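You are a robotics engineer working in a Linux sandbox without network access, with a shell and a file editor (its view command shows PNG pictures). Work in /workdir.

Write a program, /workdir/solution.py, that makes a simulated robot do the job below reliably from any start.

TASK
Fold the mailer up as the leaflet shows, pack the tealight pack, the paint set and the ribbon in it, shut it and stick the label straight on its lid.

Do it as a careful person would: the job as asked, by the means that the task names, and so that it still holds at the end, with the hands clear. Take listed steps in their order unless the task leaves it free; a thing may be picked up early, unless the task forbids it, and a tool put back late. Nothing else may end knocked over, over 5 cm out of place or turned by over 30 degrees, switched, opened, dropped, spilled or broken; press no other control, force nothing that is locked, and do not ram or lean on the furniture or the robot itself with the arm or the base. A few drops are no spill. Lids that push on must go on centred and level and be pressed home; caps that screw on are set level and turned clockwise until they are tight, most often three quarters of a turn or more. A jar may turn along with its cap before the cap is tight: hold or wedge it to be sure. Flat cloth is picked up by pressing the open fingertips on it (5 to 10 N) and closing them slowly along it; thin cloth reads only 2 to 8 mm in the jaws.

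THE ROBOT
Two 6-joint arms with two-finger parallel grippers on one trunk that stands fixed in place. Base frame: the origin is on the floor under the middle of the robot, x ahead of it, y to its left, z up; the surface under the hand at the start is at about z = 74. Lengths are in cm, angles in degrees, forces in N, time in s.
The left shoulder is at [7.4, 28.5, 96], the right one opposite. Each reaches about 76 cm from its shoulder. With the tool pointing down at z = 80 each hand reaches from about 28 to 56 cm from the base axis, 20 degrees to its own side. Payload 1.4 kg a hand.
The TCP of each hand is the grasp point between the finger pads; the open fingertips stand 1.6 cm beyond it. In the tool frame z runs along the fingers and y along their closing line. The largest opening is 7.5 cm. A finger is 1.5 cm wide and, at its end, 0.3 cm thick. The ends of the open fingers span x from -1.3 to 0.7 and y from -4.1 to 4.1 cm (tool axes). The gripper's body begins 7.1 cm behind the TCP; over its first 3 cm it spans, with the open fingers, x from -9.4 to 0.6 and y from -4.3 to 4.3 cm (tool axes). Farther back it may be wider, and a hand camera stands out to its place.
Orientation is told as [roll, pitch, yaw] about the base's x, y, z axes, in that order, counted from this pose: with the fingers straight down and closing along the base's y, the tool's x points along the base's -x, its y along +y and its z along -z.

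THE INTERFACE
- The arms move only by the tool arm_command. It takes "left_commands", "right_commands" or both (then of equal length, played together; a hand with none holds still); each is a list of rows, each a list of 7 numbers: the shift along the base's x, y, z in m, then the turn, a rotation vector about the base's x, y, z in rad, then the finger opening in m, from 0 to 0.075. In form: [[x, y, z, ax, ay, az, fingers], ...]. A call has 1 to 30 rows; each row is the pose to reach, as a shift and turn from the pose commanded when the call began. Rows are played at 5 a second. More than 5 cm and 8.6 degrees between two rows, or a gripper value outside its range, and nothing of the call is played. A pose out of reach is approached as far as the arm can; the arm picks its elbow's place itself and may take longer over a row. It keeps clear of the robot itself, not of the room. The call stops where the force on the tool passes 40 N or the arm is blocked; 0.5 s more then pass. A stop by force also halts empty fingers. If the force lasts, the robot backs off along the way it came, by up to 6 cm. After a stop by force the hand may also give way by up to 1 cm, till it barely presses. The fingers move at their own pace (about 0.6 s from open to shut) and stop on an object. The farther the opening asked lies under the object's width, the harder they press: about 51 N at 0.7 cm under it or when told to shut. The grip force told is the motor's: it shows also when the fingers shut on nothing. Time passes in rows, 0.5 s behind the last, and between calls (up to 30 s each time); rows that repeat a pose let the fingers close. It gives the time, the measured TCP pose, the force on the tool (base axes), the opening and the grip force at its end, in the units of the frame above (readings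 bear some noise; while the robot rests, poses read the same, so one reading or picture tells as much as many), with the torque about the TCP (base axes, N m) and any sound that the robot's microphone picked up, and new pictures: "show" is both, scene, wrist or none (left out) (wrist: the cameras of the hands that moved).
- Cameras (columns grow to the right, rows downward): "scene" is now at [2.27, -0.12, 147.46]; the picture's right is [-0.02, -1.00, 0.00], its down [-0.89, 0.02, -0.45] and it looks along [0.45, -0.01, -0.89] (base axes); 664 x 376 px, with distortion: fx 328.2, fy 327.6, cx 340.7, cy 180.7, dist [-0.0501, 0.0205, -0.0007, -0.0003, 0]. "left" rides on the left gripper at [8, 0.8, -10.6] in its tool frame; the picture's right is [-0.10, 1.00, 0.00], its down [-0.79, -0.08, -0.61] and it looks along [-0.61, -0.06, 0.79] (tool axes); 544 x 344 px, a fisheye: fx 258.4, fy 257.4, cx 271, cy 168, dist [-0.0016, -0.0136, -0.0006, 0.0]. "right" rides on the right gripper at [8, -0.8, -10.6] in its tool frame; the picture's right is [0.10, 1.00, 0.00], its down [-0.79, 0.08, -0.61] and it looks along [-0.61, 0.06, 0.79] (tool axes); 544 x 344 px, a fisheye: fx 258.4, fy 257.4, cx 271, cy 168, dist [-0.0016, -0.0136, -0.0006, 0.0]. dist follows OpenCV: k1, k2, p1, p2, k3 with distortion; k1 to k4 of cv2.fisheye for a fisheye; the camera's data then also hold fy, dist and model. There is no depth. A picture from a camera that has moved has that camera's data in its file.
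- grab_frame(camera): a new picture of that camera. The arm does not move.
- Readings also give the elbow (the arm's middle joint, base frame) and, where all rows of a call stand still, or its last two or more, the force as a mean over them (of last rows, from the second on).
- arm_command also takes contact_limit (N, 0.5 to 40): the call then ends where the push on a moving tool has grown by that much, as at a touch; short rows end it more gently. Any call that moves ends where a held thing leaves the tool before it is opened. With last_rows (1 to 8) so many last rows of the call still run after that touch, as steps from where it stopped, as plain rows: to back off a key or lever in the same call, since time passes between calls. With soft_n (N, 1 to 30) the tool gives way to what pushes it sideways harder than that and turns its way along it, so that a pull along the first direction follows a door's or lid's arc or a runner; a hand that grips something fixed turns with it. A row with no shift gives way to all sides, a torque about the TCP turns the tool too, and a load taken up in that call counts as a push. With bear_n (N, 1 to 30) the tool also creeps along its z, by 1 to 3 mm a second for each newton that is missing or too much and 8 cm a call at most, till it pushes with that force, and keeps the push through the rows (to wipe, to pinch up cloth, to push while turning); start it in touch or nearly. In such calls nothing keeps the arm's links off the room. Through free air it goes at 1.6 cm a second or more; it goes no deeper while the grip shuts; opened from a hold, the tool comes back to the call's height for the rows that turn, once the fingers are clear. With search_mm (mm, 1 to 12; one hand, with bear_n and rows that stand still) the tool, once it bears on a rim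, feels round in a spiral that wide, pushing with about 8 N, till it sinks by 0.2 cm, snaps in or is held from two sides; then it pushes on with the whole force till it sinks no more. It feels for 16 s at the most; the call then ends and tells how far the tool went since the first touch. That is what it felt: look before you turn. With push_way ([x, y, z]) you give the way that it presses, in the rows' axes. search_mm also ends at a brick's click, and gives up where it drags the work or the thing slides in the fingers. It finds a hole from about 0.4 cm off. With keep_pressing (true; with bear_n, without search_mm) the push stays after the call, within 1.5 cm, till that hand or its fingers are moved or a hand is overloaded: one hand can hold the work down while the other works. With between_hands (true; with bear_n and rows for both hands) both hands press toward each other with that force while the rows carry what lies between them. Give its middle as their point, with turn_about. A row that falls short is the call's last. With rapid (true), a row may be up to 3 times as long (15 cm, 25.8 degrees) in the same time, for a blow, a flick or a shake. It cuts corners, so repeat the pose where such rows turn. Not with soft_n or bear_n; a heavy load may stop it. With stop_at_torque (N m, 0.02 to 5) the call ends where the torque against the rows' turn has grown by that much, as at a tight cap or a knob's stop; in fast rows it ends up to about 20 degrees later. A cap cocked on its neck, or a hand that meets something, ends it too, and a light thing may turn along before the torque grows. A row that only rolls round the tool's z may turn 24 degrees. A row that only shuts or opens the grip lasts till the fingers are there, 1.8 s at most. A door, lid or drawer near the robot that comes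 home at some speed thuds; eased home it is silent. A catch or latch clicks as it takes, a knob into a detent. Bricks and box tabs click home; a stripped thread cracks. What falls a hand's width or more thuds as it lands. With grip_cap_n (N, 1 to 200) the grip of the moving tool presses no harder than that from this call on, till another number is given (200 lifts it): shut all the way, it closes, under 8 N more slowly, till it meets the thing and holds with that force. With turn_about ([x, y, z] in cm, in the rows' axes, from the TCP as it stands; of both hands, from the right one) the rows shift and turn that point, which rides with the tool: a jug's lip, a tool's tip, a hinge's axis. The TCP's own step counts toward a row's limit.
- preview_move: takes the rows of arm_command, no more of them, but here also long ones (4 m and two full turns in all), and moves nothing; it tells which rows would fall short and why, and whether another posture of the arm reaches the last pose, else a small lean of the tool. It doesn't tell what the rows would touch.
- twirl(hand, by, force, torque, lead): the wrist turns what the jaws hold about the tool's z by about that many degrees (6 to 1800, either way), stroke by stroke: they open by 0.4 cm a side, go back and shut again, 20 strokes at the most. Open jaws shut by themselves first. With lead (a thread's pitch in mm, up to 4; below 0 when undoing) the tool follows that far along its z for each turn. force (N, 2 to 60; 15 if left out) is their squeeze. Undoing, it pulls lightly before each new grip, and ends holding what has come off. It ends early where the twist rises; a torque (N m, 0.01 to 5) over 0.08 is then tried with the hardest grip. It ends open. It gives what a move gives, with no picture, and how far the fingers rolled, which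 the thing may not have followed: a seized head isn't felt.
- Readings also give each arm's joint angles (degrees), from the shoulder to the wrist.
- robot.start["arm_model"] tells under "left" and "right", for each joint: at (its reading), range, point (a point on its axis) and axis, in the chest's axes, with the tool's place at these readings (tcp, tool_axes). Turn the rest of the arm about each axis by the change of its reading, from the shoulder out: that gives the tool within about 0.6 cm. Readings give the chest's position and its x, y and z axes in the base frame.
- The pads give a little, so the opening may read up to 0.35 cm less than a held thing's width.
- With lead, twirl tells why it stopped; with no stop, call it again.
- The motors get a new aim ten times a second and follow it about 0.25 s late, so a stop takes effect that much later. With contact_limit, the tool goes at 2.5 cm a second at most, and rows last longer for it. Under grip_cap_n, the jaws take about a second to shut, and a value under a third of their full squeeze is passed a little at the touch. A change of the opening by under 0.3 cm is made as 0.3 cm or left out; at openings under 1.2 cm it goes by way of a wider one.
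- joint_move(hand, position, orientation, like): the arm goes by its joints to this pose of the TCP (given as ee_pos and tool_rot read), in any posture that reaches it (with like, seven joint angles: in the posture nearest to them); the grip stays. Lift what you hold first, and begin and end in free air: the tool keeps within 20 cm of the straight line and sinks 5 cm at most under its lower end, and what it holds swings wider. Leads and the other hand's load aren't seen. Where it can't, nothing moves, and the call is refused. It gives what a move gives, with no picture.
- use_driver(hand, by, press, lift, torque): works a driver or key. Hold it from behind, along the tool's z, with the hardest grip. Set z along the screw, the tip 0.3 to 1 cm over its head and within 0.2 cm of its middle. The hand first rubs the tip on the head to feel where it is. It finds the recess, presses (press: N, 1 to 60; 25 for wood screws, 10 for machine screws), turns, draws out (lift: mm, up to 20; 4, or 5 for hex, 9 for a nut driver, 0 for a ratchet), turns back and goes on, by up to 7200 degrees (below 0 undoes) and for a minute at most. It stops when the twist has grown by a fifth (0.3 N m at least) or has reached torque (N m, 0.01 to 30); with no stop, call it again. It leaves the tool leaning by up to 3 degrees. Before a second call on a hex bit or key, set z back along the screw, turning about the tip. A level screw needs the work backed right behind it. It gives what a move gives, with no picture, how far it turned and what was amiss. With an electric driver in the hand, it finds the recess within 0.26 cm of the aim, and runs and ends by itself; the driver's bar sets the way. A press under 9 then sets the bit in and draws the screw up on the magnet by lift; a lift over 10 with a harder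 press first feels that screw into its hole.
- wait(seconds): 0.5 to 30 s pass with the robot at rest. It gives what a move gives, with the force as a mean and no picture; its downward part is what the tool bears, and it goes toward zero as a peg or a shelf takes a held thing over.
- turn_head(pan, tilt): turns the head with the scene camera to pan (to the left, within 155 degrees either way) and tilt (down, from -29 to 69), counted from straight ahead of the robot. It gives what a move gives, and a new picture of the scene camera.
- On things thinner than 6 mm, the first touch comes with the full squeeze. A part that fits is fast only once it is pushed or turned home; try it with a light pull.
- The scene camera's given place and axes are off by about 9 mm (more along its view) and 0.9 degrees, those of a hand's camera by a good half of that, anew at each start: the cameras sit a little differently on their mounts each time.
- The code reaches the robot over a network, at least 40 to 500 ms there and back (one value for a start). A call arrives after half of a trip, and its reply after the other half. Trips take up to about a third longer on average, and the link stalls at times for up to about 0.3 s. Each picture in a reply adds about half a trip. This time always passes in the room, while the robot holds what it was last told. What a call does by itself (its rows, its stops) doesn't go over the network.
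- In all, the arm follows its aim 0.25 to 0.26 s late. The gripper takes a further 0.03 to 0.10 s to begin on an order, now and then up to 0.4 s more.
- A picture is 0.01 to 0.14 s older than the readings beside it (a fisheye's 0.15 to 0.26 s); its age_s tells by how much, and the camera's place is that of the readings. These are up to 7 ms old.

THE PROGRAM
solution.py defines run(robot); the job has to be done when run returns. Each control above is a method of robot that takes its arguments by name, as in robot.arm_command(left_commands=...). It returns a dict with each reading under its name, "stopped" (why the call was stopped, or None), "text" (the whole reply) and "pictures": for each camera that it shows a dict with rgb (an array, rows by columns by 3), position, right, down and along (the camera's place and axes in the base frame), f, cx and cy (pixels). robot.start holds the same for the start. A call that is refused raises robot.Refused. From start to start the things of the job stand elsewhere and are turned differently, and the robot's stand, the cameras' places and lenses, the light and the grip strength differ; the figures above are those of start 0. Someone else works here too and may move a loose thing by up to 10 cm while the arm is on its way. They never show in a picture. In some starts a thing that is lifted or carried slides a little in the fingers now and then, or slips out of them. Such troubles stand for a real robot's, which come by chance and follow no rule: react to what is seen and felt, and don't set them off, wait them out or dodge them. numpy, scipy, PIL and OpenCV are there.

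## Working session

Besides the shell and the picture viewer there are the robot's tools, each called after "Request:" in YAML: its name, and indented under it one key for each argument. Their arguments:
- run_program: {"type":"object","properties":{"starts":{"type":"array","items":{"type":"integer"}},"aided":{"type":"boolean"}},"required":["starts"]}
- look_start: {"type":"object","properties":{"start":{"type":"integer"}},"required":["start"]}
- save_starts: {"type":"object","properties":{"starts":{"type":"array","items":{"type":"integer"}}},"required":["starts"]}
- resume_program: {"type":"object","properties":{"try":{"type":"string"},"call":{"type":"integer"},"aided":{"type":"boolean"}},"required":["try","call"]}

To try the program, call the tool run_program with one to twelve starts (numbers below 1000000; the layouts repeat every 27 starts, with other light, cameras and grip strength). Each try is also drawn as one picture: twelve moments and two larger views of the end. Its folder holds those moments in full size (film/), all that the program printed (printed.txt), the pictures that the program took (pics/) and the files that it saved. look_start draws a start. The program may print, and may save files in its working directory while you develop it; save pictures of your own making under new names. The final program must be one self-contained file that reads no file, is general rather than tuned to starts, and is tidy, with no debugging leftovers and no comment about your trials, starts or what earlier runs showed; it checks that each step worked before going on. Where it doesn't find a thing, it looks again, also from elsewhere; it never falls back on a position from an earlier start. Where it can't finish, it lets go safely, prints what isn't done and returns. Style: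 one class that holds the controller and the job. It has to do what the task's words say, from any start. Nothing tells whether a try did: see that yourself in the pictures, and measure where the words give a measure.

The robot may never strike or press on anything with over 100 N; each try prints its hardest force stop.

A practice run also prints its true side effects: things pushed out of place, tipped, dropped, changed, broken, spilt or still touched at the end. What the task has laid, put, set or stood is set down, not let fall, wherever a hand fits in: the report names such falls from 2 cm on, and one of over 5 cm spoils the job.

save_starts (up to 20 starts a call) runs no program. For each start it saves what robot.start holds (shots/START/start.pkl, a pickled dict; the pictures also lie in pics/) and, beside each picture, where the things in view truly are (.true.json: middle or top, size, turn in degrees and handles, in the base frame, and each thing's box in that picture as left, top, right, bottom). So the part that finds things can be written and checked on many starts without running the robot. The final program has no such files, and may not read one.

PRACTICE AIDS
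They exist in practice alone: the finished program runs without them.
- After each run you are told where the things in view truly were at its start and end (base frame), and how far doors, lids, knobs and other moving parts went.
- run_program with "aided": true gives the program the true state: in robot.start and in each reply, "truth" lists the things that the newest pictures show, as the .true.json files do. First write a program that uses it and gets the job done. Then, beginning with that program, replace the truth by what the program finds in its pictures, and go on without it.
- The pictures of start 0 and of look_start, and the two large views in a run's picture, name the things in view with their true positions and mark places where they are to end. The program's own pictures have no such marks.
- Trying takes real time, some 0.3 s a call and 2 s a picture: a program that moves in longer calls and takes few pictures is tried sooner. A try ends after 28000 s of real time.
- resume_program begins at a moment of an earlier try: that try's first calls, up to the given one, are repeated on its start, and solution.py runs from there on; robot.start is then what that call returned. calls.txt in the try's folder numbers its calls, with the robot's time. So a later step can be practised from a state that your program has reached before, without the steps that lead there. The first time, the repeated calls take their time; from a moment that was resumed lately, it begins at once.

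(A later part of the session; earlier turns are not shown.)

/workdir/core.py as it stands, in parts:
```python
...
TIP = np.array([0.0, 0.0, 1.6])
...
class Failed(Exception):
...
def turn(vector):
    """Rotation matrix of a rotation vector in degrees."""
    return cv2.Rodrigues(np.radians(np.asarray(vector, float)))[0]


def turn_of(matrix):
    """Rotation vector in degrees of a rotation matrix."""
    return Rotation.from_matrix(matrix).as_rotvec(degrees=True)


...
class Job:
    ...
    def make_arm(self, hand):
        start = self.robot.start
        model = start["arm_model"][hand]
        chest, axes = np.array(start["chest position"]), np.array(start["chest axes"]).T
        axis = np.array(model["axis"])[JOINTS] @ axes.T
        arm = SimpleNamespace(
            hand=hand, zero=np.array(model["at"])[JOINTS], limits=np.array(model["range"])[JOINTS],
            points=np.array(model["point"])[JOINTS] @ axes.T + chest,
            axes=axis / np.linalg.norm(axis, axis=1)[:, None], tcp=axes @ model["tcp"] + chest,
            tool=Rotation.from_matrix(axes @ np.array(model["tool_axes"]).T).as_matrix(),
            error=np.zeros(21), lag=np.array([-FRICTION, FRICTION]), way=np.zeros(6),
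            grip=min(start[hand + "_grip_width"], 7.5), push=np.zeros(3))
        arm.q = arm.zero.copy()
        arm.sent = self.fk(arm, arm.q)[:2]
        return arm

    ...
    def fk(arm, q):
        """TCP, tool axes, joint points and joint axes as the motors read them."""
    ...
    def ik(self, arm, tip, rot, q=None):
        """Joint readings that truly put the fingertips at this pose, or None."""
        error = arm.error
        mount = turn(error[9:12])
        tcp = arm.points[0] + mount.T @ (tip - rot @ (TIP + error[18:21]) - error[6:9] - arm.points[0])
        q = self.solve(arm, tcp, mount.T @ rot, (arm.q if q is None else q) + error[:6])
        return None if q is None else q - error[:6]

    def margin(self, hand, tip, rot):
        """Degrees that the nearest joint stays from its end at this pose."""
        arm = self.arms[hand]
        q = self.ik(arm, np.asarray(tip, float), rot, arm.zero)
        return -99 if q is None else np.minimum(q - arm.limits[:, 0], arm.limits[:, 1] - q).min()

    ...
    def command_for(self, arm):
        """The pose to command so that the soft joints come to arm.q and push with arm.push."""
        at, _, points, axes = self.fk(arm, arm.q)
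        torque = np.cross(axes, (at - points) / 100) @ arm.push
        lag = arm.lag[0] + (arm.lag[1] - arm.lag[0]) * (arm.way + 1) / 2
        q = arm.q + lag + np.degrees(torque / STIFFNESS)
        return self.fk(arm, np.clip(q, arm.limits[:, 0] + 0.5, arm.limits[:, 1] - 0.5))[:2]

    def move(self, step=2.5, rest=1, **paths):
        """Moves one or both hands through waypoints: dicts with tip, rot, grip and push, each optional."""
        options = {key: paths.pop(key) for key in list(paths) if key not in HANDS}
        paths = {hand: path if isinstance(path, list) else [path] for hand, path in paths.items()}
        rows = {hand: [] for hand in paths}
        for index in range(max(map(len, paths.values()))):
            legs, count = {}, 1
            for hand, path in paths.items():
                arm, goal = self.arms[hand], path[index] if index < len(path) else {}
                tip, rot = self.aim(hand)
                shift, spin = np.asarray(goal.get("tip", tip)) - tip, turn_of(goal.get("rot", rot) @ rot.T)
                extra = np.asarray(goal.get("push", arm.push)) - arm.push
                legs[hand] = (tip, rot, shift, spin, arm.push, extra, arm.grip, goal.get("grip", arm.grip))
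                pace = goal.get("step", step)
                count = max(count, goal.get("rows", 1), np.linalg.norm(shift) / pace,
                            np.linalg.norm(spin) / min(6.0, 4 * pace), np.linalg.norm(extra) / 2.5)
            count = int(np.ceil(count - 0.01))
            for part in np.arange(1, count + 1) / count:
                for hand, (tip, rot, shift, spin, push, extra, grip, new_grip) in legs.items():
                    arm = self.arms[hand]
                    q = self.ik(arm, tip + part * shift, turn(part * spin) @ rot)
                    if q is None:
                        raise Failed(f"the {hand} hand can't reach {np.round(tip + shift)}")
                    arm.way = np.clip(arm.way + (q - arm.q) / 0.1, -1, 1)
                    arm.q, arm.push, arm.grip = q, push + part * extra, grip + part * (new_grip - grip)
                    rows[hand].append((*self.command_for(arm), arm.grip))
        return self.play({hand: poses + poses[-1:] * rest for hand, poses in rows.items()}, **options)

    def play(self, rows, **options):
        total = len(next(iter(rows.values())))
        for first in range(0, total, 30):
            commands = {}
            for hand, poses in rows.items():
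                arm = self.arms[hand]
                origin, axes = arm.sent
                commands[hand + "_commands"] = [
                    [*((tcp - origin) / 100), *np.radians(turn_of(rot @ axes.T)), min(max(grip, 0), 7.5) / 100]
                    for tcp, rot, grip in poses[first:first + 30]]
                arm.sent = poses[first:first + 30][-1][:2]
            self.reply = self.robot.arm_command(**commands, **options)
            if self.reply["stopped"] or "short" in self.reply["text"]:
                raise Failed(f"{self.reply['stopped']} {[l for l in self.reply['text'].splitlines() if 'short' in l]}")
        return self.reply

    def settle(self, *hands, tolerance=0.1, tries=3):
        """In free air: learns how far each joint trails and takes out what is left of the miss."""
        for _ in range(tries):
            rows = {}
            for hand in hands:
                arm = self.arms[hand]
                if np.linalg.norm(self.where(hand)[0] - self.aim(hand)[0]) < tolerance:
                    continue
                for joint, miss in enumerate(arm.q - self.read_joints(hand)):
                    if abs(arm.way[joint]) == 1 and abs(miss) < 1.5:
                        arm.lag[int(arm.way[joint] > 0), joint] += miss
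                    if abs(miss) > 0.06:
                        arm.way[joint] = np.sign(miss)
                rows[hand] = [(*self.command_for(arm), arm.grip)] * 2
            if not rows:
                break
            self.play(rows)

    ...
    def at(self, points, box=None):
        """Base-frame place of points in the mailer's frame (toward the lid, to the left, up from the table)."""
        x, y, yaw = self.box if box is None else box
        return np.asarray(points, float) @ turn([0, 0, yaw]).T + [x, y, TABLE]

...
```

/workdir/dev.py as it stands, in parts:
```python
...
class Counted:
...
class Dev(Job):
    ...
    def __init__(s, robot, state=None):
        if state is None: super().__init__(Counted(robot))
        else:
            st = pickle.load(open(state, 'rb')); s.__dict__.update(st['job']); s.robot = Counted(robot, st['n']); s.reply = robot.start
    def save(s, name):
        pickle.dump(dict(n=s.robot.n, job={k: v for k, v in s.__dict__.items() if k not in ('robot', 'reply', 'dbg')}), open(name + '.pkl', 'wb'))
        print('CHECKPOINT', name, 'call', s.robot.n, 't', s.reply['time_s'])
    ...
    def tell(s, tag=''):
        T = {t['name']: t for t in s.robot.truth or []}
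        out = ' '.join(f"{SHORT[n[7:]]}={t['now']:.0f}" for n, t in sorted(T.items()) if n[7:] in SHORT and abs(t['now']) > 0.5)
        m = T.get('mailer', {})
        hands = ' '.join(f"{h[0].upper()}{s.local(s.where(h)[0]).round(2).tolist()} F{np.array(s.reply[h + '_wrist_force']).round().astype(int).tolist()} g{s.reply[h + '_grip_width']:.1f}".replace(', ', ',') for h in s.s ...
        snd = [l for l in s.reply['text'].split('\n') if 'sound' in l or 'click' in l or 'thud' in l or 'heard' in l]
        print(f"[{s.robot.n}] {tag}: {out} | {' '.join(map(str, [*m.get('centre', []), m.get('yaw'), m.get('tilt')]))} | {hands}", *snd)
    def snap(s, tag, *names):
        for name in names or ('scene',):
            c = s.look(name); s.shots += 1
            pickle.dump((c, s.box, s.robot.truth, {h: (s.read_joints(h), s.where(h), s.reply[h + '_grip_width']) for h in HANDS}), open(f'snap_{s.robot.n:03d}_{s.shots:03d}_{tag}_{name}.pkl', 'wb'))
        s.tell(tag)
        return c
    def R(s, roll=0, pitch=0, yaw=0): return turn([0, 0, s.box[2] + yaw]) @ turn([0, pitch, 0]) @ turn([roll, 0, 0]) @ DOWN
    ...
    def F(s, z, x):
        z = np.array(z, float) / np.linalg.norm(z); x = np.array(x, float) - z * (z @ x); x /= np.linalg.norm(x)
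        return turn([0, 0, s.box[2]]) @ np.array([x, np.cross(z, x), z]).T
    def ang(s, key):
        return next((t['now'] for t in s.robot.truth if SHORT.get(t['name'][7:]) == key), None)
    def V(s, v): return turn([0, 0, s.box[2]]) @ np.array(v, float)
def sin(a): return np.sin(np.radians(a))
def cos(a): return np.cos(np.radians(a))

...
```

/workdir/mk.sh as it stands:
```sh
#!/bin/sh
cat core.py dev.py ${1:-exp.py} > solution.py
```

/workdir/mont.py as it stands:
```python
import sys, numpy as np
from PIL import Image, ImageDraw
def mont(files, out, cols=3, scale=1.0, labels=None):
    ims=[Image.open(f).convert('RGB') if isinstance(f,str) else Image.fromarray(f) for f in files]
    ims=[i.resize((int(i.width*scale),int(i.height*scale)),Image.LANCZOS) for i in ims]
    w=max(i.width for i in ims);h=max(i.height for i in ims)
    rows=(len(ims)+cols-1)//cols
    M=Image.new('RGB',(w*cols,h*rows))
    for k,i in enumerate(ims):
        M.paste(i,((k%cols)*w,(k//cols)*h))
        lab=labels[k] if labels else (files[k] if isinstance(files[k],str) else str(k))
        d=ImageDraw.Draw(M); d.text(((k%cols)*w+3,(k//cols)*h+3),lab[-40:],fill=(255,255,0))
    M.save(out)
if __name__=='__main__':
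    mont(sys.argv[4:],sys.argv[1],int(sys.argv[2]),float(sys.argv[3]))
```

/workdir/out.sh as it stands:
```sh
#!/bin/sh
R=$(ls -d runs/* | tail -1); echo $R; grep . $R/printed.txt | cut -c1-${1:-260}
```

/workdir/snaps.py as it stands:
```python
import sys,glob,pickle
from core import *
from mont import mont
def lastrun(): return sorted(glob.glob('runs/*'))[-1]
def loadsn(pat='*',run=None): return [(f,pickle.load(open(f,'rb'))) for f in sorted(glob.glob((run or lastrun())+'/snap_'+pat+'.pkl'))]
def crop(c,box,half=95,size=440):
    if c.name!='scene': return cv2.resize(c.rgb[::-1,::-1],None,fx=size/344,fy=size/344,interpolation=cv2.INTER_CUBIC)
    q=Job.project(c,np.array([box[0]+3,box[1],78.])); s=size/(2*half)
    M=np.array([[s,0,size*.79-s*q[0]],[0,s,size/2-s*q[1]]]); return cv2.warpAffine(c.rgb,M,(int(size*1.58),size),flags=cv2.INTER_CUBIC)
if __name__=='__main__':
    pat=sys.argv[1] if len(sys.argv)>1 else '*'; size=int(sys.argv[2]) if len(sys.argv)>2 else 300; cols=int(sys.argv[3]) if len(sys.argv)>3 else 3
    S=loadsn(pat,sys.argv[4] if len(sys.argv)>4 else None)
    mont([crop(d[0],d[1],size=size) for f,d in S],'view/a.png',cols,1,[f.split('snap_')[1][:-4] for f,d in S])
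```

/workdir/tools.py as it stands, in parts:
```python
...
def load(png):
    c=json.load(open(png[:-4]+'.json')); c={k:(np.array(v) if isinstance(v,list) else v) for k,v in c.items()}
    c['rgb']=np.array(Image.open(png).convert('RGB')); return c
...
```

```bash
cd /workdir; ./out.sh; python3 snaps.py '*right' 260 3
```

```text
runs/013_start5
[26] above:  | 42.6 -3.6 74.1 -86.0 0 | R[-8.6,-3.18,3.1] F[0,0,-1] g7.5
[27] down:  | 42.6 -3.6 74.1 -86.0 0 | R[-8.54,-3.05,0.18] F[-1,0,0] g7.5
[28] press:  | 42.6 -3.6 74.1 -86.0 0 | R[-8.75,-3.18,-0.27] F[-1,1,11] g7.5
[30] shut:  | 42.5 -3.6 74.2 -86.0 0 | R[-8.56,-3.19,-0.29] F[0,1,12] g6.7
4.9
[31] a0: F=2 | 42.5 -3.6 74.1 -86.0 0 | R[-8.54,-3.25,-0.12] F[-3,0,10] g6.7
4.1 [0.05, -0.39, 0.05]
[32] a5: F=8 | 42.6 -3.5 74.1 -86.0 0 | R[-8.57,-3.22,0.19] F[-3,0,9] g6.3
6.2 [0.03, -0.36, -0.02]
[33] a10: F=12 | 42.6 -3.5 74.1 -86.0 0 | R[-8.52,-3.22,0.5] F[-3,-1,10] g6.3
4.6 [0.11, -0.5, 0.05]
[34] a10: F=12 | 42.6 -3.5 74.1 -86.0 0 | R[-8.52,-3.22,0.5] F[-3,-1,10] g6.3
[35] a15: F=17 | 42.6 -3.5 74.1 -86.0 0 | R[-8.44,-3.22,0.78] F[-4,-1,10] g6.3
3.9 [0.03, -0.46, -0.03]
[36] a20: F=3 | 42.5 -3.5 74.2 -86.0 0 | R[-7.79,-3.13,0.8] F[-2,-2,6] g4.5
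0.0 [-0.02, -0.11, 0.03]
[37] a30: F=3 | 42.3 -3.5 74.2 -86.0 0 | R[-7.07,-3.03,0.62] F[-3,-2,5] g2.2
0.1 [-0.02, 0.05, -0.03]
ution.py", line 165, in move
    return self.play({hand: poses + poses[-1:] * rest for hand, poses in rows.items()}, **options)
           ~~~~~~~~~^^^^^^^^^^^^^^^^^^^^^^^^^^^^^^^^^^^^^^^^^^^^^^^^^^^^^^^^^^^^^^^^^^^^^^^^^^^^^^
  File "solution.py", line 178, in play
    self.reply = self.robot.arm_command(**commands, **options)
                 ~~~~~~~~~~~~~~~~~~~~~~^^^^^^^^^^^^^^^^^^^^^^^
  File "solution.py", line 423, in call
    o = f(**k)
           ~~~~~~~~~~~~^^
Refused: row 2 steps farther than a row can; nothing moved
```

```bash
cd /workdir; cat > off.py <<'EOF'
import pickle,sys,types
src=open('/workdir/core.py').read()+open('/workdir/dev.py').read()
exec(src)
class FakeRobot:
    Refused=Exception
    def __init__(s,start): s.start=start
def offline(state='st/cal5.pkl',start=5):
    return Dev(FakeRobot(pickle.load(open(f'/workdir/shots/{start}/start.pkl','rb'))),state)
EOF
python3 - <<'EOF'
from off import *
j=offline()
arm=j.arms['right']; print(arm.limits.T)
for a in (0,20,30,40,60,90,120):
    p = np.array([-cos(a), 0, sin(a)]); m = np.array([sin(a), 0, cos(a)])
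    print(a, j.ik(arm,j.at(np.array([-4.95,-3,.3])+p*3.4), j.F(-m,[0,-1,0]), arm.zero))
EOF
```

```text
[[-148.  -88.    2.  -88.    2. -118.]
 [ 173.  118.  175.   88.  178.  118.]]
0 [ 43.04  40.39 102.45  37.13  87.4  -48.26]
20 [ 37.74  54.7   75.81  66.5   76.52 -55.55]
30 [ 35.62  65.57  57.38  83.52  72.36 -59.79]
40 [ 33.85  85.8   20.98 109.68  69.02 -64.32]
60 None
90 None
120 None
```

View /workdir/view/a.png

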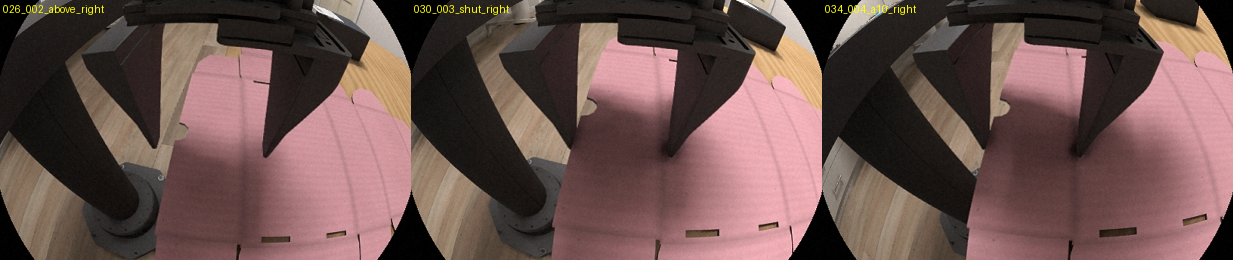

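```bash
cd /workdir; cat > exp.py <<'EOF'
def exp(robot):
    j = Dev(robot, '/workdir/st/cal5.pkl')
    G = 3.0; R = j.F([.5, 0, -1], [0, -1, 0]); off = R[:, 1] * G / 2 * np.sign(R[2, 1])
    P = lambda u, z, **k: dict(tip=j.at([u, -4, z]) + off, **k)
    j.move(left=dict(tip=j.at([0, 2, 3]), rot=j.F([0, -.7, -1], [0, 1, 0]), grip=4), right=P(-13.5, 3, rot=R, grip=G))
    j.move(left=dict(tip=j.at([0, 2, 0.5])), right=P(-12.8, 0.5))
    j.move(left=dict(push=[0, 0, -15])); j.snap('hold'); j.show = ['right']
    arc = lambda a, r, **k: P(-5.62 - r * cos(a), .0 + r * sin(a), **k)
    j.move(right=[P(-12.6, -1.2), P(-11.0, -1.2, step=.4)]); j.tell('touch')
    for a in (0, 10, 20, 30, 40): j.move(right=arc(a, 5.0)); j.tell('a%d' % a)
    j.snap('a40', 'right')
    if j.ang('F') < 20: return
    j.move(right=[arc(a, 5.0) for a in (30, 20, 10, 0, -10)]); j.snap('back', 'right')
    for top in (60, 90, 110, 130):
        j.move(right=[arc(a, 5.0) for a in range(0, top + 1, 10)]); j.snap('a%d' % top, 'right')
        for a in (top - 10, top - 20, top - 30): j.move(right=arc(a, 5.0)); j.tell('b%d' % a)
        j.move(right=[arc(a, 5.0) for a in range(top - 40, -1, -10)]); j.snap('back', 'right')
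    for i in range(2):
        j.reply = j.robot.wait(seconds=15); j.tell('wait')
    j.snap('end', 'scene', 'left')
EOF
./mk.sh
```

```text
(no output)
```

Request:
resume_program:
  try: "009_start5"
  call: 20
  aided: true

```text
start 5: the program ran to its end; ended at 82 s after 11 calls; force stops 0; side effects: parcel is still touched; picture: runs/014_start5/film.png
truly, at the start (base frame, cm): mailer middle [42.6, -3.6, 74.1], turned -86.0 degrees; tealight pack middle [42.2, -40.5, 75.9], turned -73.0 degrees; mailer inside top [43.0, -3.6, 74.3], turned -86.0 degrees; paint set middle [50.9, -38.3, 75.9], turned -80.0 degrees; ribbon middle [59.6, -36.1, 75.8], turned -76.0 degrees; label middle [54.5, 31.0, 81.5], turned -90.0 degrees; mailer left front ear middle [33.0, 7.7, 74.1], turned to -0.0 degrees (shut 90.0, open 0.0); mailer front wall middle [33.8, -4.3, 74.1], turned to -0.0 degrees (shut 90.0, open 0.0); mailer left outer wall middle [41.6, 9.4, 74.1], turned to -0.0 degrees (shut 90.0, open 0.0); mailer left wall top middle [41.3, 12.8, 74.1], turned to 0.0 degrees (shut 90.0, open 0.0); mailer left inner wall middle [41.0, 16.3, 74.1], turned to 0.0 degrees (shut 90.0, open 0.0); mailer left back ear middle [50.3, 9.0, 74.1], turned to 0.0 degrees (shut 90.0, open 0.0); mailer right front ear middle [34.9, -16.2, 74.1], turned to -0.0 degrees (shut 90.0, open 0.0); mailer back wall middle [51.4, -2.9, 74.1], turned to -0.0 degrees (shut 90.0, open 0.0); mailer right outer wall middle [43.6, -16.6, 74.1], turned to -0.0 degrees (shut 90.0, open 0.0); mailer right wall top middle [43.8, -20.0, 74.1], turned to 0.0 degrees (shut 90.0, open 0.0)
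truly, at the end (base frame, cm): mailer middle [42.6, -3.6, 74.1], turned -86.0 degrees; mailer inside top [43.0, -3.6, 74.3], turned -86.0 degrees; paint set middle [50.9, -38.3, 75.9], turned -80.0 degrees; ribbon middle [59.6, -36.1, 75.8], turned -76.0 degrees; label middle [54.5, 31.0, 81.5], turned -90.0 degrees; mailer front wall middle [33.8, -4.3, 74.2], turned to 0.1 degrees (shut 90.0, open 0.0); mailer right front ear middle [34.9, -16.2, 74.2], turned to 0.0 degrees (shut 90.0, open 0.0); mailer back wall middle [51.4, -2.9, 74.1], turned to 0.0 degrees (shut 90.0, open 0.0); mailer left outer wall middle [41.6, 9.4, 74.1], turned to 0.0 degrees (shut 90.0, open 0.0); mailer left front ear middle [33.0, 7.7, 74.2], turned to 0.0 degrees (shut 90.0, open 0.0); mailer left back ear middle [50.3, 9.0, 74.1], turned to 0.0 degrees (shut 90.0, open 0.0); mailer left wall top middle [41.3, 12.8, 74.1], turned to -0.0 degrees (shut 90.0, open 0.0); mailer right outer wall middle [43.6, -16.6, 74.1], turned to 0.0 degrees (shut 90.0, open 0.0); mailer right wall top middle [43.8, -20.0, 74.1], turned to -0.0 degrees (shut 90.0, open 0.0); mailer left inner wall middle [41.0, 16.3, 74.1], turned to -0.0 degrees (shut 90.0, open 0.0); mailer right back ear middle [52.1, -14.9, 74.1], turned to 0.0 degrees (shut 90.0, open 0.0)
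truly, parts that move: mailer left front ear turns from 90 (shut) to 0 (open) degrees: -0 at the start, -0 to -0 on the way, 0 at the end; mailer front wall turns from 90 (shut) to 0 (open) degrees: -0 at the start, -0 to 7.2 on the way, 0.1 at the end; mailer left outer wall turns from 90 (shut) to 0 (open) degrees: -0 at the start, -0 to -0 on the way, 0 at the end; mailer left wall top turns from 90 (shut) to 0 (open) degrees: 0 at the start, 0 to 0 on the way, -0 at the end; mailer left inner wall turns from 90 (shut) to 0 (open) degrees: 0 at the start, 0 to 0 on the way, -0 at the end; mailer left back ear turns from 90 (shut) to 0 (open) degrees: 0 at the start, 0 to 0 on the way, 0 at the end; mailer right front ear turns from 90 (shut) to 0 (open) degrees: -0 at the start, -0 to -0 on the way, 0 at the end; mailer back wall turns from 90 (shut) to 0 (open) degrees: -0 at the start, -0 to -0 on the way, 0 at the end
```

```bash
cd /workdir; ./out.sh; python3 snaps.py '*' 260 3
```

```text
runs/014_start5
[24] hold:  | 42.6 -3.6 74.1 -86.0 0 | L[-0.46,2.36,0.18] F[0,1,16] g4.0 R[-11.39,-3.89,1.39] F[-1,0,0] g2.9
[25] touch:  | 42.6 -3.6 74.1 -86.0 0 | R[-9.92,-4.1,-0.6] F[-1,-1,0] g2.9
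[26] a0: F=6 | 42.6 -3.6 74.1 -86.0 0 | R[-9.9,-4.09,0.15] F[-1,0,-3] g2.9
[27] a10: F=7 | 42.6 -3.6 74.1 -86.0 0 | R[-10.13,-4.2,0.85] F[-1,0,-2] g2.9
[28] a20:  | 42.6 -3.6 74.1 -86.0 0 | R[-9.81,-4.1,1.85] F[0,0,-1] g2.9
[29] a30:  | 42.6 -3.6 74.1 -86.0 0 | R[-8.75,-3.55,3.12] F[0,1,0] g2.9
[30] a40:  | 42.6 -3.6 74.1 -86.0 0 | R[-8.26,-3.76,3.75] F[1,0,-1] g2.9
[31] a40:  | 42.6 -3.6 74.1 -86.0 0 | R[-8.26,-3.76,3.75] F[1,0,-1] g2.9
```

```bash
cd /workdir; cat > exp.py <<'EOF'
def exp(robot):
    j = Dev(robot, '/workdir/st/cal5.pkl')
    G = 3.0; R = j.F([.5, 0, -1], [0, -1, 0]); off = R[:, 1] * G / 2 * np.sign(R[2, 1]) + 1.3 * R[:, 2]
    P = lambda u, z, **k: dict(tip=j.at([u, -4, z]) + off, **k)
    j.move(left=dict(tip=j.at([1, 2, 3]), rot=j.F([0, -.7, -1], [0, 1, 0]), grip=4), right=P(-13.5, 4, rot=R, grip=G))
    j.move(left=dict(tip=j.at([1, 2, 0.5])), right=P(-13, 0))
    j.move(left=dict(push=[0, 0, -15])); j.snap('hold'); j.show = ['right']
    arc = lambda a, f=0, r=6.23, **k: P(-5.62 - r * cos(a), .0 + r * sin(a), push=j.V([f * cos(a), 0, -f * sin(a)]), **k)
    j.move(right=arc(0, step=.5)); j.move(right=arc(0, 7)); j.tell('touch')
    for a in (10, 20, 30, 40): j.move(right=arc(a, 7)); j.tell('a%d' % a)
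    j.snap('a40', 'right')
    if j.ang('F') < 20: return
    j.move(right=[arc(a, 4) for a in (30, 20, 10)]); j.move(right=arc(10, 0, 7.5)); j.snap('back', 'right')
    a0 = j.ang('F')
    j.move(right=arc(a0, 0)); j.move(right=arc(a0, 5))
    j.move(right=[arc(a, 7) for a in np.linspace(a0, 40, 3)])
    for top in (60, 90, 110, 130):
        j.move(right=[arc(a, 0, 5.2) for a in range(45, top + 1, 5)]); j.snap('a%d' % top, 'right')
        for a in (top - 10, top - 20, top - 30): j.move(right=arc(a, 0, 5.2)); j.tell('b%d' % a)
        j.move(right=[arc(a, 0, 5.2 if a > 35 else 6.3) for a in range(top - 40, 19, -10)]); j.snap('back', 'right')
    for i in range(2):
        j.reply = j.robot.wait(seconds=15); j.tell('wait')
    j.snap('end', 'scene', 'left')
EOF
./mk.sh
```

```text
(no output)
```

Request:
resume_program:
  try: "009_start5"
  call: 20
  aided: true

```text
start 5: the program ran to its end; ended at 112 s after 32 calls; force stops 0; side effects: parcel is still touched; picture: runs/015_start5/film.png
truly, at the start (base frame, cm): mailer middle [42.6, -3.6, 74.1], turned -86.0 degrees; tealight pack middle [42.2, -40.5, 75.9], turned -73.0 degrees; mailer inside top [43.0, -3.6, 74.3], turned -86.0 degrees; paint set middle [50.9, -38.3, 75.9], turned -80.0 degrees; ribbon middle [59.6, -36.1, 75.8], turned -76.0 degrees; label middle [54.5, 31.0, 81.5], turned -90.0 degrees; mailer left front ear middle [33.0, 7.7, 74.1], turned to -0.0 degrees (shut 90.0, open 0.0); mailer front wall middle [33.8, -4.3, 74.1], turned to -0.0 degrees (shut 90.0, open 0.0); mailer left outer wall middle [41.6, 9.4, 74.1], turned to -0.0 degrees (shut 90.0, open 0.0); mailer left wall top middle [41.3, 12.8, 74.1], turned to 0.0 degrees (shut 90.0, open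 0.0); mailer left inner wall middle [41.0, 16.3, 74.1], turned to 0.0 degrees (shut 90.0, open 0.0); mailer left back ear middle [50.3, 9.0, 74.1], turned to 0.0 degrees (shut 90.0, open 0.0); mailer right front ear middle [34.9, -16.2, 74.1], turned to -0.0 degrees (shut 90.0, open 0.0); mailer back wall middle [51.4, -2.9, 74.1], turned to -0.0 degrees (shut 90.0, open 0.0); mailer right outer wall middle [43.6, -16.6, 74.1], turned to -0.0 degrees (shut 90.0, open 0.0); mailer right wall top middle [43.8, -20.0, 74.1], turned to 0.0 degrees (shut 90.0, open 0.0)
truly, at the end (base frame, cm): mailer middle [44.3, -3.5, 74.1], turned -78.0 degrees; tealight pack middle [42.2, -40.5, 75.9], turned -73.0 degrees; mailer inside top [44.6, -3.4, 74.3], turned -78.0 degrees; paint set middle [50.9, -38.3, 75.9], turned -80.0 degrees; ribbon middle [59.6, -36.1, 75.8], turned -76.0 degrees; label middle [54.5, 31.0, 81.5], turned -90.0 degrees; mailer front wall middle [35.7, -5.3, 74.7], turned to 9.9 degrees (shut 90.0, open 0.0); mailer back wall middle [52.9, -1.6, 74.2], turned to 0.0 degrees (shut 90.0, open 0.0); mailer left outer wall middle [41.5, 9.2, 74.2], turned to 0.1 degrees (shut 90.0, open 0.0); mailer right front ear middle [38.4, -17.0, 74.7], turned to 0.0 degrees (shut 90.0, open 0.0); mailer left back ear middle [50.2, 10.1, 74.2], turned to 0.0 degrees (shut 90.0, open 0.0); mailer left front ear middle [33.3, 6.4, 74.7], turned to -0.0 degrees (shut 90.0, open 0.0); mailer right outer wall middle [47.0, -16.2, 74.1], turned to -0.0 degrees (shut 90.0, open 0.0); mailer left wall top middle [40.7, 12.6, 74.2], turned to -0.0 degrees (shut 90.0, open 0.0); mailer right wall top middle [47.8, -19.6, 74.1], turned to 0.0 degrees (shut 90.0, open 0.0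); mailer left inner wall middle [40.0, 16.0, 74.2], turned to -0.0 degrees (shut 90.0, open 0.0)
truly, parts that move: mailer left front ear turns from 90 (shut) to 0 (open) degrees: -0 at the start, -0 to -0 on the way, -0 at the end; mailer front wall turns from 90 (shut) to 0 (open) degrees: -0 at the start, -0 to 27 on the way, 9.9 at the end; mailer left outer wall turns from 90 (shut) to 0 (open) degrees: -0 at the start, -0 to 0.1 on the way, 0.1 at the end; mailer left wall top turns from 90 (shut) to 0 (open) degrees: 0 at the start, 0 to 0 on the way, -0 at the end; mailer left inner wall turns from 90 (shut) to 0 (open) degrees: 0 at the start, 0 to 0 on the way, -0 at the end; mailer left back ear turns from 90 (shut) to 0 (open) degrees: 0 at the start, 0 to 0 on the way, 0 at the end; mailer right front ear turns from 90 (shut) to 0 (open) degrees: -0 at the start, -0 to -0 on the way, 0 at the end; mailer back wall turns from 90 (shut) to 0 (open) degrees: -0 at the start, -0 to -0 on the way, 0 at the end
```

```bash
cd /workdir; ./out.sh; python3 snaps.py '*' 260 3
```

```text
runs/015_start5
[24] hold:  | 42.6 -3.6 74.1 -86.0 0 | L[0.44,2.46,0.16] F[-1,1,16] g4.0 R[-11.28,-4.1,-0.4] F[-1,0,1] g2.9
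[26] touch: F=1 | 42.7 -3.5 74.1 -85.0 0 | R[-9.58,-4.13,-0.36] F[-5,-1,0] g2.9
[27] a10: F=8 | 42.7 -3.5 74.1 -85.0 0 | R[-9.53,-4.11,0.45] F[-5,0,-3] g2.9
[28] a20: F=13 | 42.8 -3.5 74.2 -85.0 0 | R[-9.42,-4.11,1.07] F[-3,0,-4] g2.9
[29] a30: F=19 | 42.8 -3.5 74.2 -85.0 0 | R[-9.29,-4.11,1.67] F[-2,0,-5] g2.9
[30] a40: F=23 | 42.8 -3.6 74.2 -85.0 0 | R[-9.15,-4.14,2.17] F[-3,0,-4] g2.9
[31] a40: F=23 | 42.8 -3.6 74.2 -85.0 0 | R[-9.15,-4.14,2.17] F[-3,0,-4] g2.9
[34] back: F=9 | 42.8 -3.6 74.1 -85.0 0 | R[-11.16,-4.26,0.8] F[1,1,-1] g2.9
[39] a60: F=27 | 43.1 -3.7 74.1 -83.0 0 | R[-8.68,-4.37,2.57] F[-4,1,-4] g2.9
[40] b50: F=25 | 43.1 -3.7 74.1 -83.0 0 | R[-8.85,-4.37,2.32] F[-2,-1,-3] g2.9
[41] b40: F=20 | 43.1 -3.7 74.1 -83.0 0 | R[-9.13,-4.35,1.83] F[-2,0,0] g2.9
[42] b30: F=15 | 43.1 -3.7 74.1 -83.0 0 | R[-9.3,-4.35,1.31] F[-2,0,0] g2.9
[44] back: F=11 | 43.1 -3.7 74.1 -83.0 0 | R[-9.83,-4.15,1.34] F[2,1,-1] g2.9
[46] a90: F=24 | 44.3 -3.5 74.1 -78.0 0 | R[-7.36,-5.26,2.69] F[-4,-1,0] g2.9
[47] b80: F=23 | 44.3 -3.5 74.1 -78.0 0 | R[-7.41,-5.25,2.72] F[-2,1,-3] g2.9
[48] b70: F=23 | 44.3 -3.5 74.1 -78.0 0 | R[-7.57,-5.12,2.84] F[-1,0,-2] g2.9
[49] b60: F=10 | 44.3 -3.5 74.1 -78.0 0 | R[-6.59,-4.2,3.56] F[1,2,-1] g2.9
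[51] back: F=10 | 44.3 -3.5 74.1 -78.0 0 | R[-9.85,-4.31,1.5] F[0,0,1] g2.9
arc(a, 0, 5.2) for a in range(45, top + 1, 5)]); j.snap('a%d' % top, 'right')
    ~~~~~~^^^^^^^^^^^^^^^^^^^^^^^^^^^^^^^^^^^^^^^^^^^^^^^^^^^^^^^
  File "solution.py", line 165, in move
    return self.play({hand: poses + poses[-1:] * rest for hand, poses in rows.items()}, **options)
           ~~~~~~~~~^^^^^^^^^^^^^^^^^^^^^^^^^^^^^^^^^^^^^^^^^^^^^^^^^^^^^^^^^^^^^^^^^^^^^^^^^^^^^^
  File "solution.py", line 180, in play
    raise Failed(f"{self.reply['stopped']} {[l for l in self.reply['text'].splitlines() if 'short' in l]}")
<run_path>.Failed: None ['right hand out of reach, approached as far as the arm can: row 14 (row 14: the arm would meet the other arm; short by 0.4 cm and 0.0 degrees)']
```

```bash
cd /workdir; python3 - <<'EOF'
from off import *
j=offline()
arm=j.arms['right']
for box in ([42.6,-3.6,4],[36,0,0],[46,10,-25]):
  j.box=np.array(box,float); print(box)
  for lean in (0,20,35):
    out=[]
    for a in (0,20,40,60):
        p = np.array([-cos(a), 0, sin(a)]); m = np.array([sin(a), 0, cos(a)])
        z=-m*cos(lean)+np.array([0,1,0])*sin(lean)
        out.append(round(j.margin('right',j.at(np.array([-4.95,-4,.3])+p*3.4), j.F(z,[0,-1,0]))))
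    for a in (40,60,90,115,130):
        p = np.array([-cos(a), 0, sin(a)]); m = np.array([sin(a), 0, cos(a)])
        z=-p*cos(lean)+np.array([0,1,0])*sin(lean)
        out.append(round(j.margin('right',j.at(np.array([-5.62,-4,.15])+p*3), j.F(z,[0,-1,0]))))
    print(lean,out)
EOF
```

```text
[42.6, -3.6, 4]
0 [51, 22, -20, -99, 34, 47, 43, 2, -99]
20 [57, 36, 0, -99, 18, 31, 58, 18, -99]
35 [49, 45, 10, -99, 7, 24, 53, 27, -3]
[36, 0, 0]
0 [53, 30, 1, -99, 43, 51, 46, 15, -12]
20 [48, 50, 20, -18, 22, 30, 55, 34, 11]
35 [36, 46, 35, -1, 9, 18, 43, 43, 26]
[46, 10, -25]
0 [-99, -99, -99, -99, 10, 16, -99, -99, -99]
20 [59, 45, 24, -99, 43, 64, 52, 31, -99]
35 [74, 57, 38, 20, 50, 68, 75, 50, 37]
```

```bash
cd /workdir; python3 - <<'EOF'
s=open('core.py').read()
s=s.replace("""grip=min(start[hand + "_grip_width"], 7.5), push=np.zeros(3))""","""grip=min(start[hand + "_grip_width"], 7.5), push=np.zeros(6))""")
s=s.replace("""        at, _, points, axes = self.fk(arm, arm.q)
        torque = np.cross(axes, (at - points) / 100) @ arm.push
""","""        at, rot, points, axes = self.fk(arm, arm.q)
        torque = np.cross(axes, (at + rot @ TIP - points) / 100) @ arm.push[:3] + axes @ arm.push[3:] / 100
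""")
s=s.replace("""extra = np.asarray(goal.get("push", arm.push)) - arm.push""","""extra = np.r_[goal.get("push", arm.push), 0, 0, 0][:6] - arm.push""")
s=s.replace("np.linalg.norm(extra) / 2.5)","np.linalg.norm(extra[:3]) / 2.5)")
s=s.replace("""                    rows[hand].append((*self.command_for(arm), arm.grip))
""","""                    rows[hand].append((*self.command_for(arm), arm.grip))
""")
old=s[s.index("    def play(self"):s.index("    def settle(")]
new='''    def play(self, rows, **options):
        rows = self.in_short_steps(rows)
        total = len(next(iter(rows.values())))
        for first in range(0, total, 30):
            commands = {}
            for hand, poses in rows.items():
                arm = self.arms[hand]
                origin, axes = arm.sent
                commands[hand + "_commands"] = [
                    [*((tcp - origin) / 100), *np.radians(turn_of(rot @ axes.T)), min(max(grip, 0), 7.5) / 100]
                    for tcp, rot, grip in poses[first:first + 30]]
                arm.sent = poses[first:first + 30][-1][:2]
            self.reply = self.robot.arm_command(**commands, **options)
            if self.reply["stopped"] or "short" in self.reply["text"]:
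                raise Failed(f"{self.reply['stopped']} {[l for l in self.reply['text'].splitlines() if 'short' in l]}")
        return self.reply

    def in_short_steps(self, rows):
        """Puts further rows between those that lie farther apart than a row can go."""
        last, short = {hand: self.arms[hand].sent for hand in rows}, {hand: [] for hand in rows}
        for poses in zip(*rows.values()):
            steps = [(tcp - last[hand][0], turn_of(rot @ last[hand][1].T)) for hand, (tcp, rot, _) in zip(rows, poses)]
            count = 1 + int(max(max(np.linalg.norm(shift) / 4.8, np.linalg.norm(spin) / 8.2) for shift, spin in steps))
            for hand, (shift, spin), pose in zip(rows, steps, poses):
                short[hand] += [(last[hand][0] + shift * part, turn(spin * part) @ last[hand][1], pose[2])
                                for part in np.arange(1, count + 1) / count]
                last[hand] = pose
        return {hand: poses for hand, poses in short.items()}

'''
s=s.replace(old,new)
open('core.py','w').write(s)
s=open('dev.py').read()
s=s.replace("s.robot = Counted(robot, st['n']); s.reply = robot.start","s.robot = Counted(robot, st['n']); s.reply = robot.start\n            for a in s.arms.values(): a.push = np.r_[a.push, 0, 0, 0][:6]")
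s=s.replace("def sin(a)","""    def W(s, tip, force, point, torque=(0, 0, 0)):
        f = s.V(force); return np.r_[f, np.cross(s.at(point) - tip, f) + s.V(torque)]
def sin(a)""")
open('dev.py','w').write(s)
EOF
cat > exp.py <<'EOF'
def exp(robot):
    j = Dev(robot, '/workdir/st/cal5.pkl'); j.show = ['right']
    v = -4; lean = 30; Y = np.array([0, 1., 0]); C = np.array([-5.62, v, .15])
    pm = lambda a: (np.array([-cos(a), 0, sin(a)]), np.array([sin(a), 0, cos(a)]))
    def pose(a, gap=6.8, dz=0, P=0, M=0, **k):
        p, m = pm(a); R = j.F(-m * cos(lean) + Y * sin(lean), -Y); A = np.array([-5.05, v, 0.3 + dz])
        tip = j.at(A + p * gap / 2) - .65 * R[:, 0]
        return dict(tip=tip, rot=R, push=j.W(tip, [0, 0, -P], A, M * Y), **k)
    j.move(right=pose(-3, 7.2, 3, grip=7.4)); j.settle('right'); j.snap('above', 'scene', 'right')
    j.move(right=pose(-3, 7.2, 0, step=1)); j.tell('down')
    j.move(right=pose(-3, 7.2, 0, 18)); j.tell('press')
    j.move(right=dict(grip=0), rest=6, grip_cap_n=10); j.snap('shut', 'right'); print(j.reply['right_grip_force'])
    for a in (5, 15, 25, 35, 42):
        j.move(right=pose(a, P=18, M=min(28, a * 1.6))); j.tell('a%d' % a); print(j.reply['right_grip_force'], j.reply['right_torque'])
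    j.snap('top', 'right')
    j.move(right=pose(42, P=5, grip=7.5, rows=1), rest=4); j.snap('open', 'right')
    j.move(right=[pose(42), pose(42, dz=4)]); j.snap('up', 'right', 'scene')
    j.save('lifted')
EOF
./mk.sh
```

```text
(no output)
```

Request:
resume_program:
  try: "009_start5"
  call: 20
  aided: true

```text
start 5: the program ran to its end; ended at 100 s after 21 calls; force stops 0; side effects: none; picture: runs/016_start5/film.png
truly, at the start (base frame, cm): mailer middle [42.6, -3.6, 74.1], turned -86.0 degrees; tealight pack middle [42.2, -40.5, 75.9], turned -73.0 degrees; mailer inside top [43.0, -3.6, 74.3], turned -86.0 degrees; paint set middle [50.9, -38.3, 75.9], turned -80.0 degrees; ribbon middle [59.6, -36.1, 75.8], turned -76.0 degrees; label middle [54.5, 31.0, 81.5], turned -90.0 degrees; mailer left front ear middle [33.0, 7.7, 74.1], turned to -0.0 degrees (shut 90.0, open 0.0); mailer front wall middle [33.8, -4.3, 74.1], turned to -0.0 degrees (shut 90.0, open 0.0); mailer left outer wall middle [41.6, 9.4, 74.1], turned to -0.0 degrees (shut 90.0, open 0.0); mailer left wall top middle [41.3, 12.8, 74.1], turned to 0.0 degrees (shut 90.0, open 0.0); mailer left inner wall middle [41.0, 16.3, 74.1], turned to 0.0 degrees (shut 90.0, open 0.0); mailer left back ear middle [50.3, 9.0, 74.1], turned to 0.0 degrees (shut 90.0, open 0.0); mailer right front ear middle [34.9, -16.2, 74.1], turned to -0.0 degrees (shut 90.0, open 0.0); mailer back wall middle [51.4, -2.9, 74.1], turned to -0.0 degrees (shut 90.0, open 0.0); mailer right outer wall middle [43.6, -16.6, 74.1], turned to -0.0 degrees (shut 90.0, open 0.0); mailer right wall top middle [43.8, -20.0, 74.1], turned to 0.0 degrees (shut 90.0, open 0.0)
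truly, at the end (base frame, cm): mailer middle [41.9, -3.8, 74.2], turned -86.0 degrees; tealight pack middle [42.2, -40.5, 75.9], turned -73.0 degrees; mailer inside top [42.3, -3.7, 74.3], turned -86.0 degrees; paint set middle [50.9, -38.3, 75.9], turned -80.0 degrees; ribbon middle [59.6, -36.1, 75.8], turned -76.0 degrees; label middle [54.5, 31.0, 81.5], turned -90.0 degrees; mailer front wall middle [33.1, -4.4, 74.4], turned to 5.7 degrees (shut 90.0, open 0.0); mailer right front ear middle [34.1, -16.4, 74.4], turned to 0.0 degrees (shut 90.0, open 0.0); mailer right outer wall middle [42.8, -16.7, 74.2], turned to 0.1 degrees (shut 90.0, open 0.0); mailer right wall top middle [43.0, -20.2, 74.2], turned to -0.0 degrees (shut 90.0, open 0.0); mailer back wall middle [50.7, -3.1, 74.2], turned to -0.4 degrees (shut 90.0, open 0.0); mailer right back ear middle [51.4, -15.1, 74.2], turned to 0.0 degrees (shut 90.0, open 0.0); mailer left front ear middle [32.4, 7.6, 74.4], turned to -0.0 degrees (shut 90.0, open 0.0); mailer right inner wall middle [43.3, -23.6, 74.2], turned to -0.0 degrees (shut 90.0, open 0.0); mailer left outer wall middle [40.9, 9.2, 74.2], turned to 0.0 degrees (shut 90.0, open 0.0); mailer left back ear middle [49.6, 8.8, 74.2], turned to 0.0 degrees (shut 90.0, open 0.0)
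truly, parts that move: mailer left front ear turns from 90 (shut) to 0 (open) degrees: -0 at the start, -0 to -0 on the way, -0 at the end; mailer front wall turns from 90 (shut) to 0 (open) degrees: -0 at the start, -0 to 19.5 on the way, 5.7 at the end; mailer left outer wall turns from 90 (shut) to 0 (open) degrees: -0 at the start, -0 to 0.1 on the way, 0 at the end; mailer left wall top turns from 90 (shut) to 0 (open) degrees: 0 at the start, 0 to 0 on the way, -0 at the end; mailer left inner wall turns from 90 (shut) to 0 (open) degrees: 0 at the start, 0 to 0 on the way, 0 at the end; mailer left back ear turns from 90 (shut) to 0 (open) degrees: 0 at the start, 0 to 0 on the way, 0 at the end; mailer right front ear turns from 90 (shut) to 0 (open) degrees: -0 at the start, -0 to -0 on the way, 0 at the end; mailer back wall turns from 90 (shut) to 0 (open) degrees: -0 at the start, -0.5 to -0 on the way, -0.4 at the end
```

```bash
cd /workdir; ./out.sh; python3 snaps.py '*right' 260 3
```

```text
runs/016_start5
[26] above:  | 42.6 -3.6 74.1 -86.0 0 | R[-8.91,-3.64,3.21] F[0,0,0] g7.5
[27] down:  | 42.6 -3.6 74.2 -86.0 0 | R[-8.89,-3.65,0.27] F[-1,0,0] g7.5
[28] press:  | 42.6 -3.6 74.2 -86.0 0 | R[-9.26,-4.0,-0.09] F[0,0,18] g7.5
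[30] shut:  | 42.5 -3.6 74.2 -86.0 0 | R[-8.93,-3.96,-0.09] F[1,-1,18] g6.5
10.3
[31] a5: F=9 | 42.5 -3.6 74.1 -86.0 0 | R[-8.69,-4.05,0.46] F[-2,0,17] g6.5
8.6 [0.08, -0.74, 0.01]
[32] a15: F=20 | 42.5 -3.6 74.1 -86.0 0 | R[-8.46,-4.02,1.05] F[-2,0,18] g6.4
6.6 [0.09, -0.78, 0.01]
[33] a25: F=5 | 42.1 -3.7 74.2 -86.0 0 | R[-7.64,-4.16,0.94] F[2,1,13] g2.7
0.1 [0.03, -0.15, -0.02]
[34] a35: F=4 | 41.6 -3.9 74.2 -86.0 0 | R[-6.95,-4.24,0.36] F[2,0,11] g0.0
27.7 [0.0, 0.05, 0.05]
[35] a42: F=4 | 41.6 -3.9 74.2 -86.0 0 | R[-6.91,-4.24,0.34] F[1,1,11] g0.0
27.9 [-0.02, 0.03, 0.0]
[36] top: F=4 | 41.6 -3.9 74.2 -86.0 0 | R[-6.91,-4.24,0.34] F[1,1,11] g0.0
[38] open: F=4 | 41.6 -3.9 74.2 -86.0 0 | R[-9.32,-3.99,3.33] F[0,0,6] g7.4
[41] up: F=6 | 41.9 -3.8 74.2 -86.0 0 | R[-6.47,-3.03,6.05] F[-2,0,1] g7.5
CHECKPOINT lifted call 41 t 98.6
```

```bash
cd /workdir; cat > exp.py <<'EOF'
def exp(robot):
    j = Dev(robot, '/workdir/st/cal5.pkl'); j.show = ['right']
    v = -4; lean = 25; Y = np.array([0, 1., 0]); C = np.array([-5.62, v, .15])
    pm = lambda a: (np.array([-cos(a), 0, sin(a)]), np.array([sin(a), 0, cos(a)]))
    def pose(a, gap=6.8, dz=0, P=0, M=0, **k):
        p, m = pm(a); R = j.F(-m * cos(lean) + Y * sin(lean), -Y); A = np.array([-5.05, v, 0.3 + dz])
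        tip = j.at(A + p * gap / 2) - .65 * R[:, 0]
        return dict(tip=tip, rot=R, push=j.W(tip, [0, 0, -P], A, M * Y), **k)
    j.move(right=pose(-3, 7.2, 3, grip=7.4)); j.settle('right'); j.snap('above', 'scene', 'right')
    j.move(right=pose(-3, 7.2, 0, step=1)); j.tell('down')
    j.move(right=pose(-3, 7.2, 0, 20)); j.tell('press')
    j.move(right=dict(grip=0), rest=5, grip_cap_n=15); j.tell('shut'); print(j.reply['right_grip_force'])
    j.move(right=[pose(a, P=20, M=min(28, a * 2)) for a in (3, 9, 15, 21, 27, 33, 38)]); print(j.reply['right_grip_force'], j.reply['right_torque'])
    j.snap('top', 'right')
    j.move(right=pose(38, P=10, grip=7.5, rows=1), rest=4); j.snap('open', 'right')
    j.move(right=[pose(38), pose(38, dz=4)]); j.snap('up', 'right', 'scene')
    j.save('lifted')
EOF
./mk.sh
```

```text
(no output)
```

Request:
resume_program:
  try: "009_start5"
  call: 20
  aided: true

```text
start 5: the program ran to its end; ended at 93 s after 16 calls; force stops 0; side effects: none; picture: runs/017_start5/film.png
truly, at the start (base frame, cm): mailer middle [42.6, -3.6, 74.1], turned -86.0 degrees; tealight pack middle [42.2, -40.5, 75.9], turned -73.0 degrees; mailer inside top [43.0, -3.6, 74.3], turned -86.0 degrees; paint set middle [50.9, -38.3, 75.9], turned -80.0 degrees; ribbon middle [59.6, -36.1, 75.8], turned -76.0 degrees; label middle [54.5, 31.0, 81.5], turned -90.0 degrees; mailer left front ear middle [33.0, 7.7, 74.1], turned to -0.0 degrees (shut 90.0, open 0.0); mailer front wall middle [33.8, -4.3, 74.1], turned to -0.0 degrees (shut 90.0, open 0.0); mailer left outer wall middle [41.6, 9.4, 74.1], turned to -0.0 degrees (shut 90.0, open 0.0); mailer left wall top middle [41.3, 12.8, 74.1], turned to 0.0 degrees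 (shut 90.0, open 0.0); mailer left inner wall middle [41.0, 16.3, 74.1], turned to 0.0 degrees (shut 90.0, open 0.0); mailer left back ear middle [50.3, 9.0, 74.1], turned to 0.0 degrees (shut 90.0, open 0.0); mailer right front ear middle [34.9, -16.2, 74.1], turned to -0.0 degrees (shut 90.0, open 0.0); mailer back wall middle [51.4, -2.9, 74.1], turned to -0.0 degrees (shut 90.0, open 0.0); mailer right outer wall middle [43.6, -16.6, 74.1], turned to -0.0 degrees (shut 90.0, open 0.0); mailer right wall top middle [43.8, -20.0, 74.1], turned to 0.0 degrees (shut 90.0, open 0.0)
truly, at the end (base frame, cm): mailer middle [42.6, -3.6, 74.2], turned -86.0 degrees; tealight pack middle [42.2, -40.5, 75.9], turned -73.0 degrees; mailer inside top [43.0, -3.6, 74.3], turned -86.0 degrees; paint set middle [50.9, -38.3, 75.9], turned -80.0 degrees; ribbon middle [59.6, -36.1, 75.8], turned -76.0 degrees; label middle [54.5, 31.0, 81.5], turned -90.0 degrees; mailer front wall middle [33.9, -4.3, 74.6], turned to 8.7 degrees (shut 90.0, open 0.0); mailer right front ear middle [34.9, -16.2, 74.6], turned to 0.0 degrees (shut 90.0, open 0.0); mailer right outer wall middle [43.6, -16.6, 74.2], turned to 0.1 degrees (shut 90.0, open 0.0); mailer right wall top middle [43.8, -20.0, 74.2], turned to -0.0 degrees (shut 90.0, open 0.0); mailer back wall middle [51.4, -2.9, 74.2], turned to -0.0 degrees (shut 90.0, open 0.0); mailer left front ear middle [33.0, 7.7, 74.6], turned to 0.0 degrees (shut 90.0, open 0.0); mailer right inner wall middle [44.1, -23.5, 74.2], turned to -0.0 degrees (shut 90.0, open 0.0); mailer right back ear middle [52.1, -14.9, 74.2], turned to 0.0 degrees (shut 90.0, open 0.0); mailer left outer wall middle [41.6, 9.4, 74.2], turned to 0.0 degrees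 (shut 90.0, open 0.0); mailer left wall top middle [41.3, 12.8, 74.2], turned to 0.0 degrees (shut 90.0, open 0.0)
truly, parts that move: mailer left front ear turns from 90 (shut) to 0 (open) degrees: -0 at the start, -0 to -0 on the way, 0 at the end; mailer front wall turns from 90 (shut) to 0 (open) degrees: -0 at the start, -0 to 8.7 on the way, 8.7 at the end; mailer left outer wall turns from 90 (shut) to 0 (open) degrees: -0 at the start, -0 to -0 on the way, 0 at the end; mailer left wall top turns from 90 (shut) to 0 (open) degrees: 0 at the start, 0 to 0 on the way, 0 at the end; mailer left inner wall turns from 90 (shut) to 0 (open) degrees: 0 at the start, 0 to 0 on the way, 0 at the end; mailer left back ear turns from 90 (shut) to 0 (open) degrees: 0 at the start, 0 to 0 on the way, 0 at the end; mailer right front ear turns from 90 (shut) to 0 (open) degrees: -0 at the start, -0 to -0 on the way, 0 at the end; mailer back wall turns from 90 (shut) to 0 (open) degrees: -0 at the start, -0 to -0 on the way, -0 at the end
```

```bash
cd /workdir; ./out.sh; python3 snaps.py '*right' 260 3
```

```text
runs/017_start5
[26] above:  | 42.6 -3.6 74.1 -86.0 0 | R[-8.84,-3.5,3.4] F[-1,-1,0] g7.5
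[27] down:  | 42.6 -3.6 74.1 -86.0 0 | R[-8.55,-3.38,0.51] F[-1,-1,1] g7.5
[28] press:  | 42.6 -3.6 74.2 -86.0 0 | R[-9.29,-3.89,-0.12] F[-1,1,19] g7.5
[29] shut:  | 42.5 -3.6 74.2 -86.0 0 | R[-8.93,-3.88,-0.12] F[0,0,18] g6.5
9.9
0.0 [0.04, -0.11, 0.02]
[31] top: F=9 | 42.5 -3.6 74.2 -86.0 0 | R[-6.83,-3.76,1.06] F[1,1,16] g2.9
[33] open: F=9 | 42.5 -3.6 74.2 -86.0 0 | R[-8.4,-3.64,2.74] F[1,0,11] g7.4
[36] up: F=9 | 42.6 -3.6 74.2 -86.0 0 | R[-7.6,-3.33,6.46] F[-1,-1,-1] g7.5
CHECKPOINT lifted call 36 t 92.3
```

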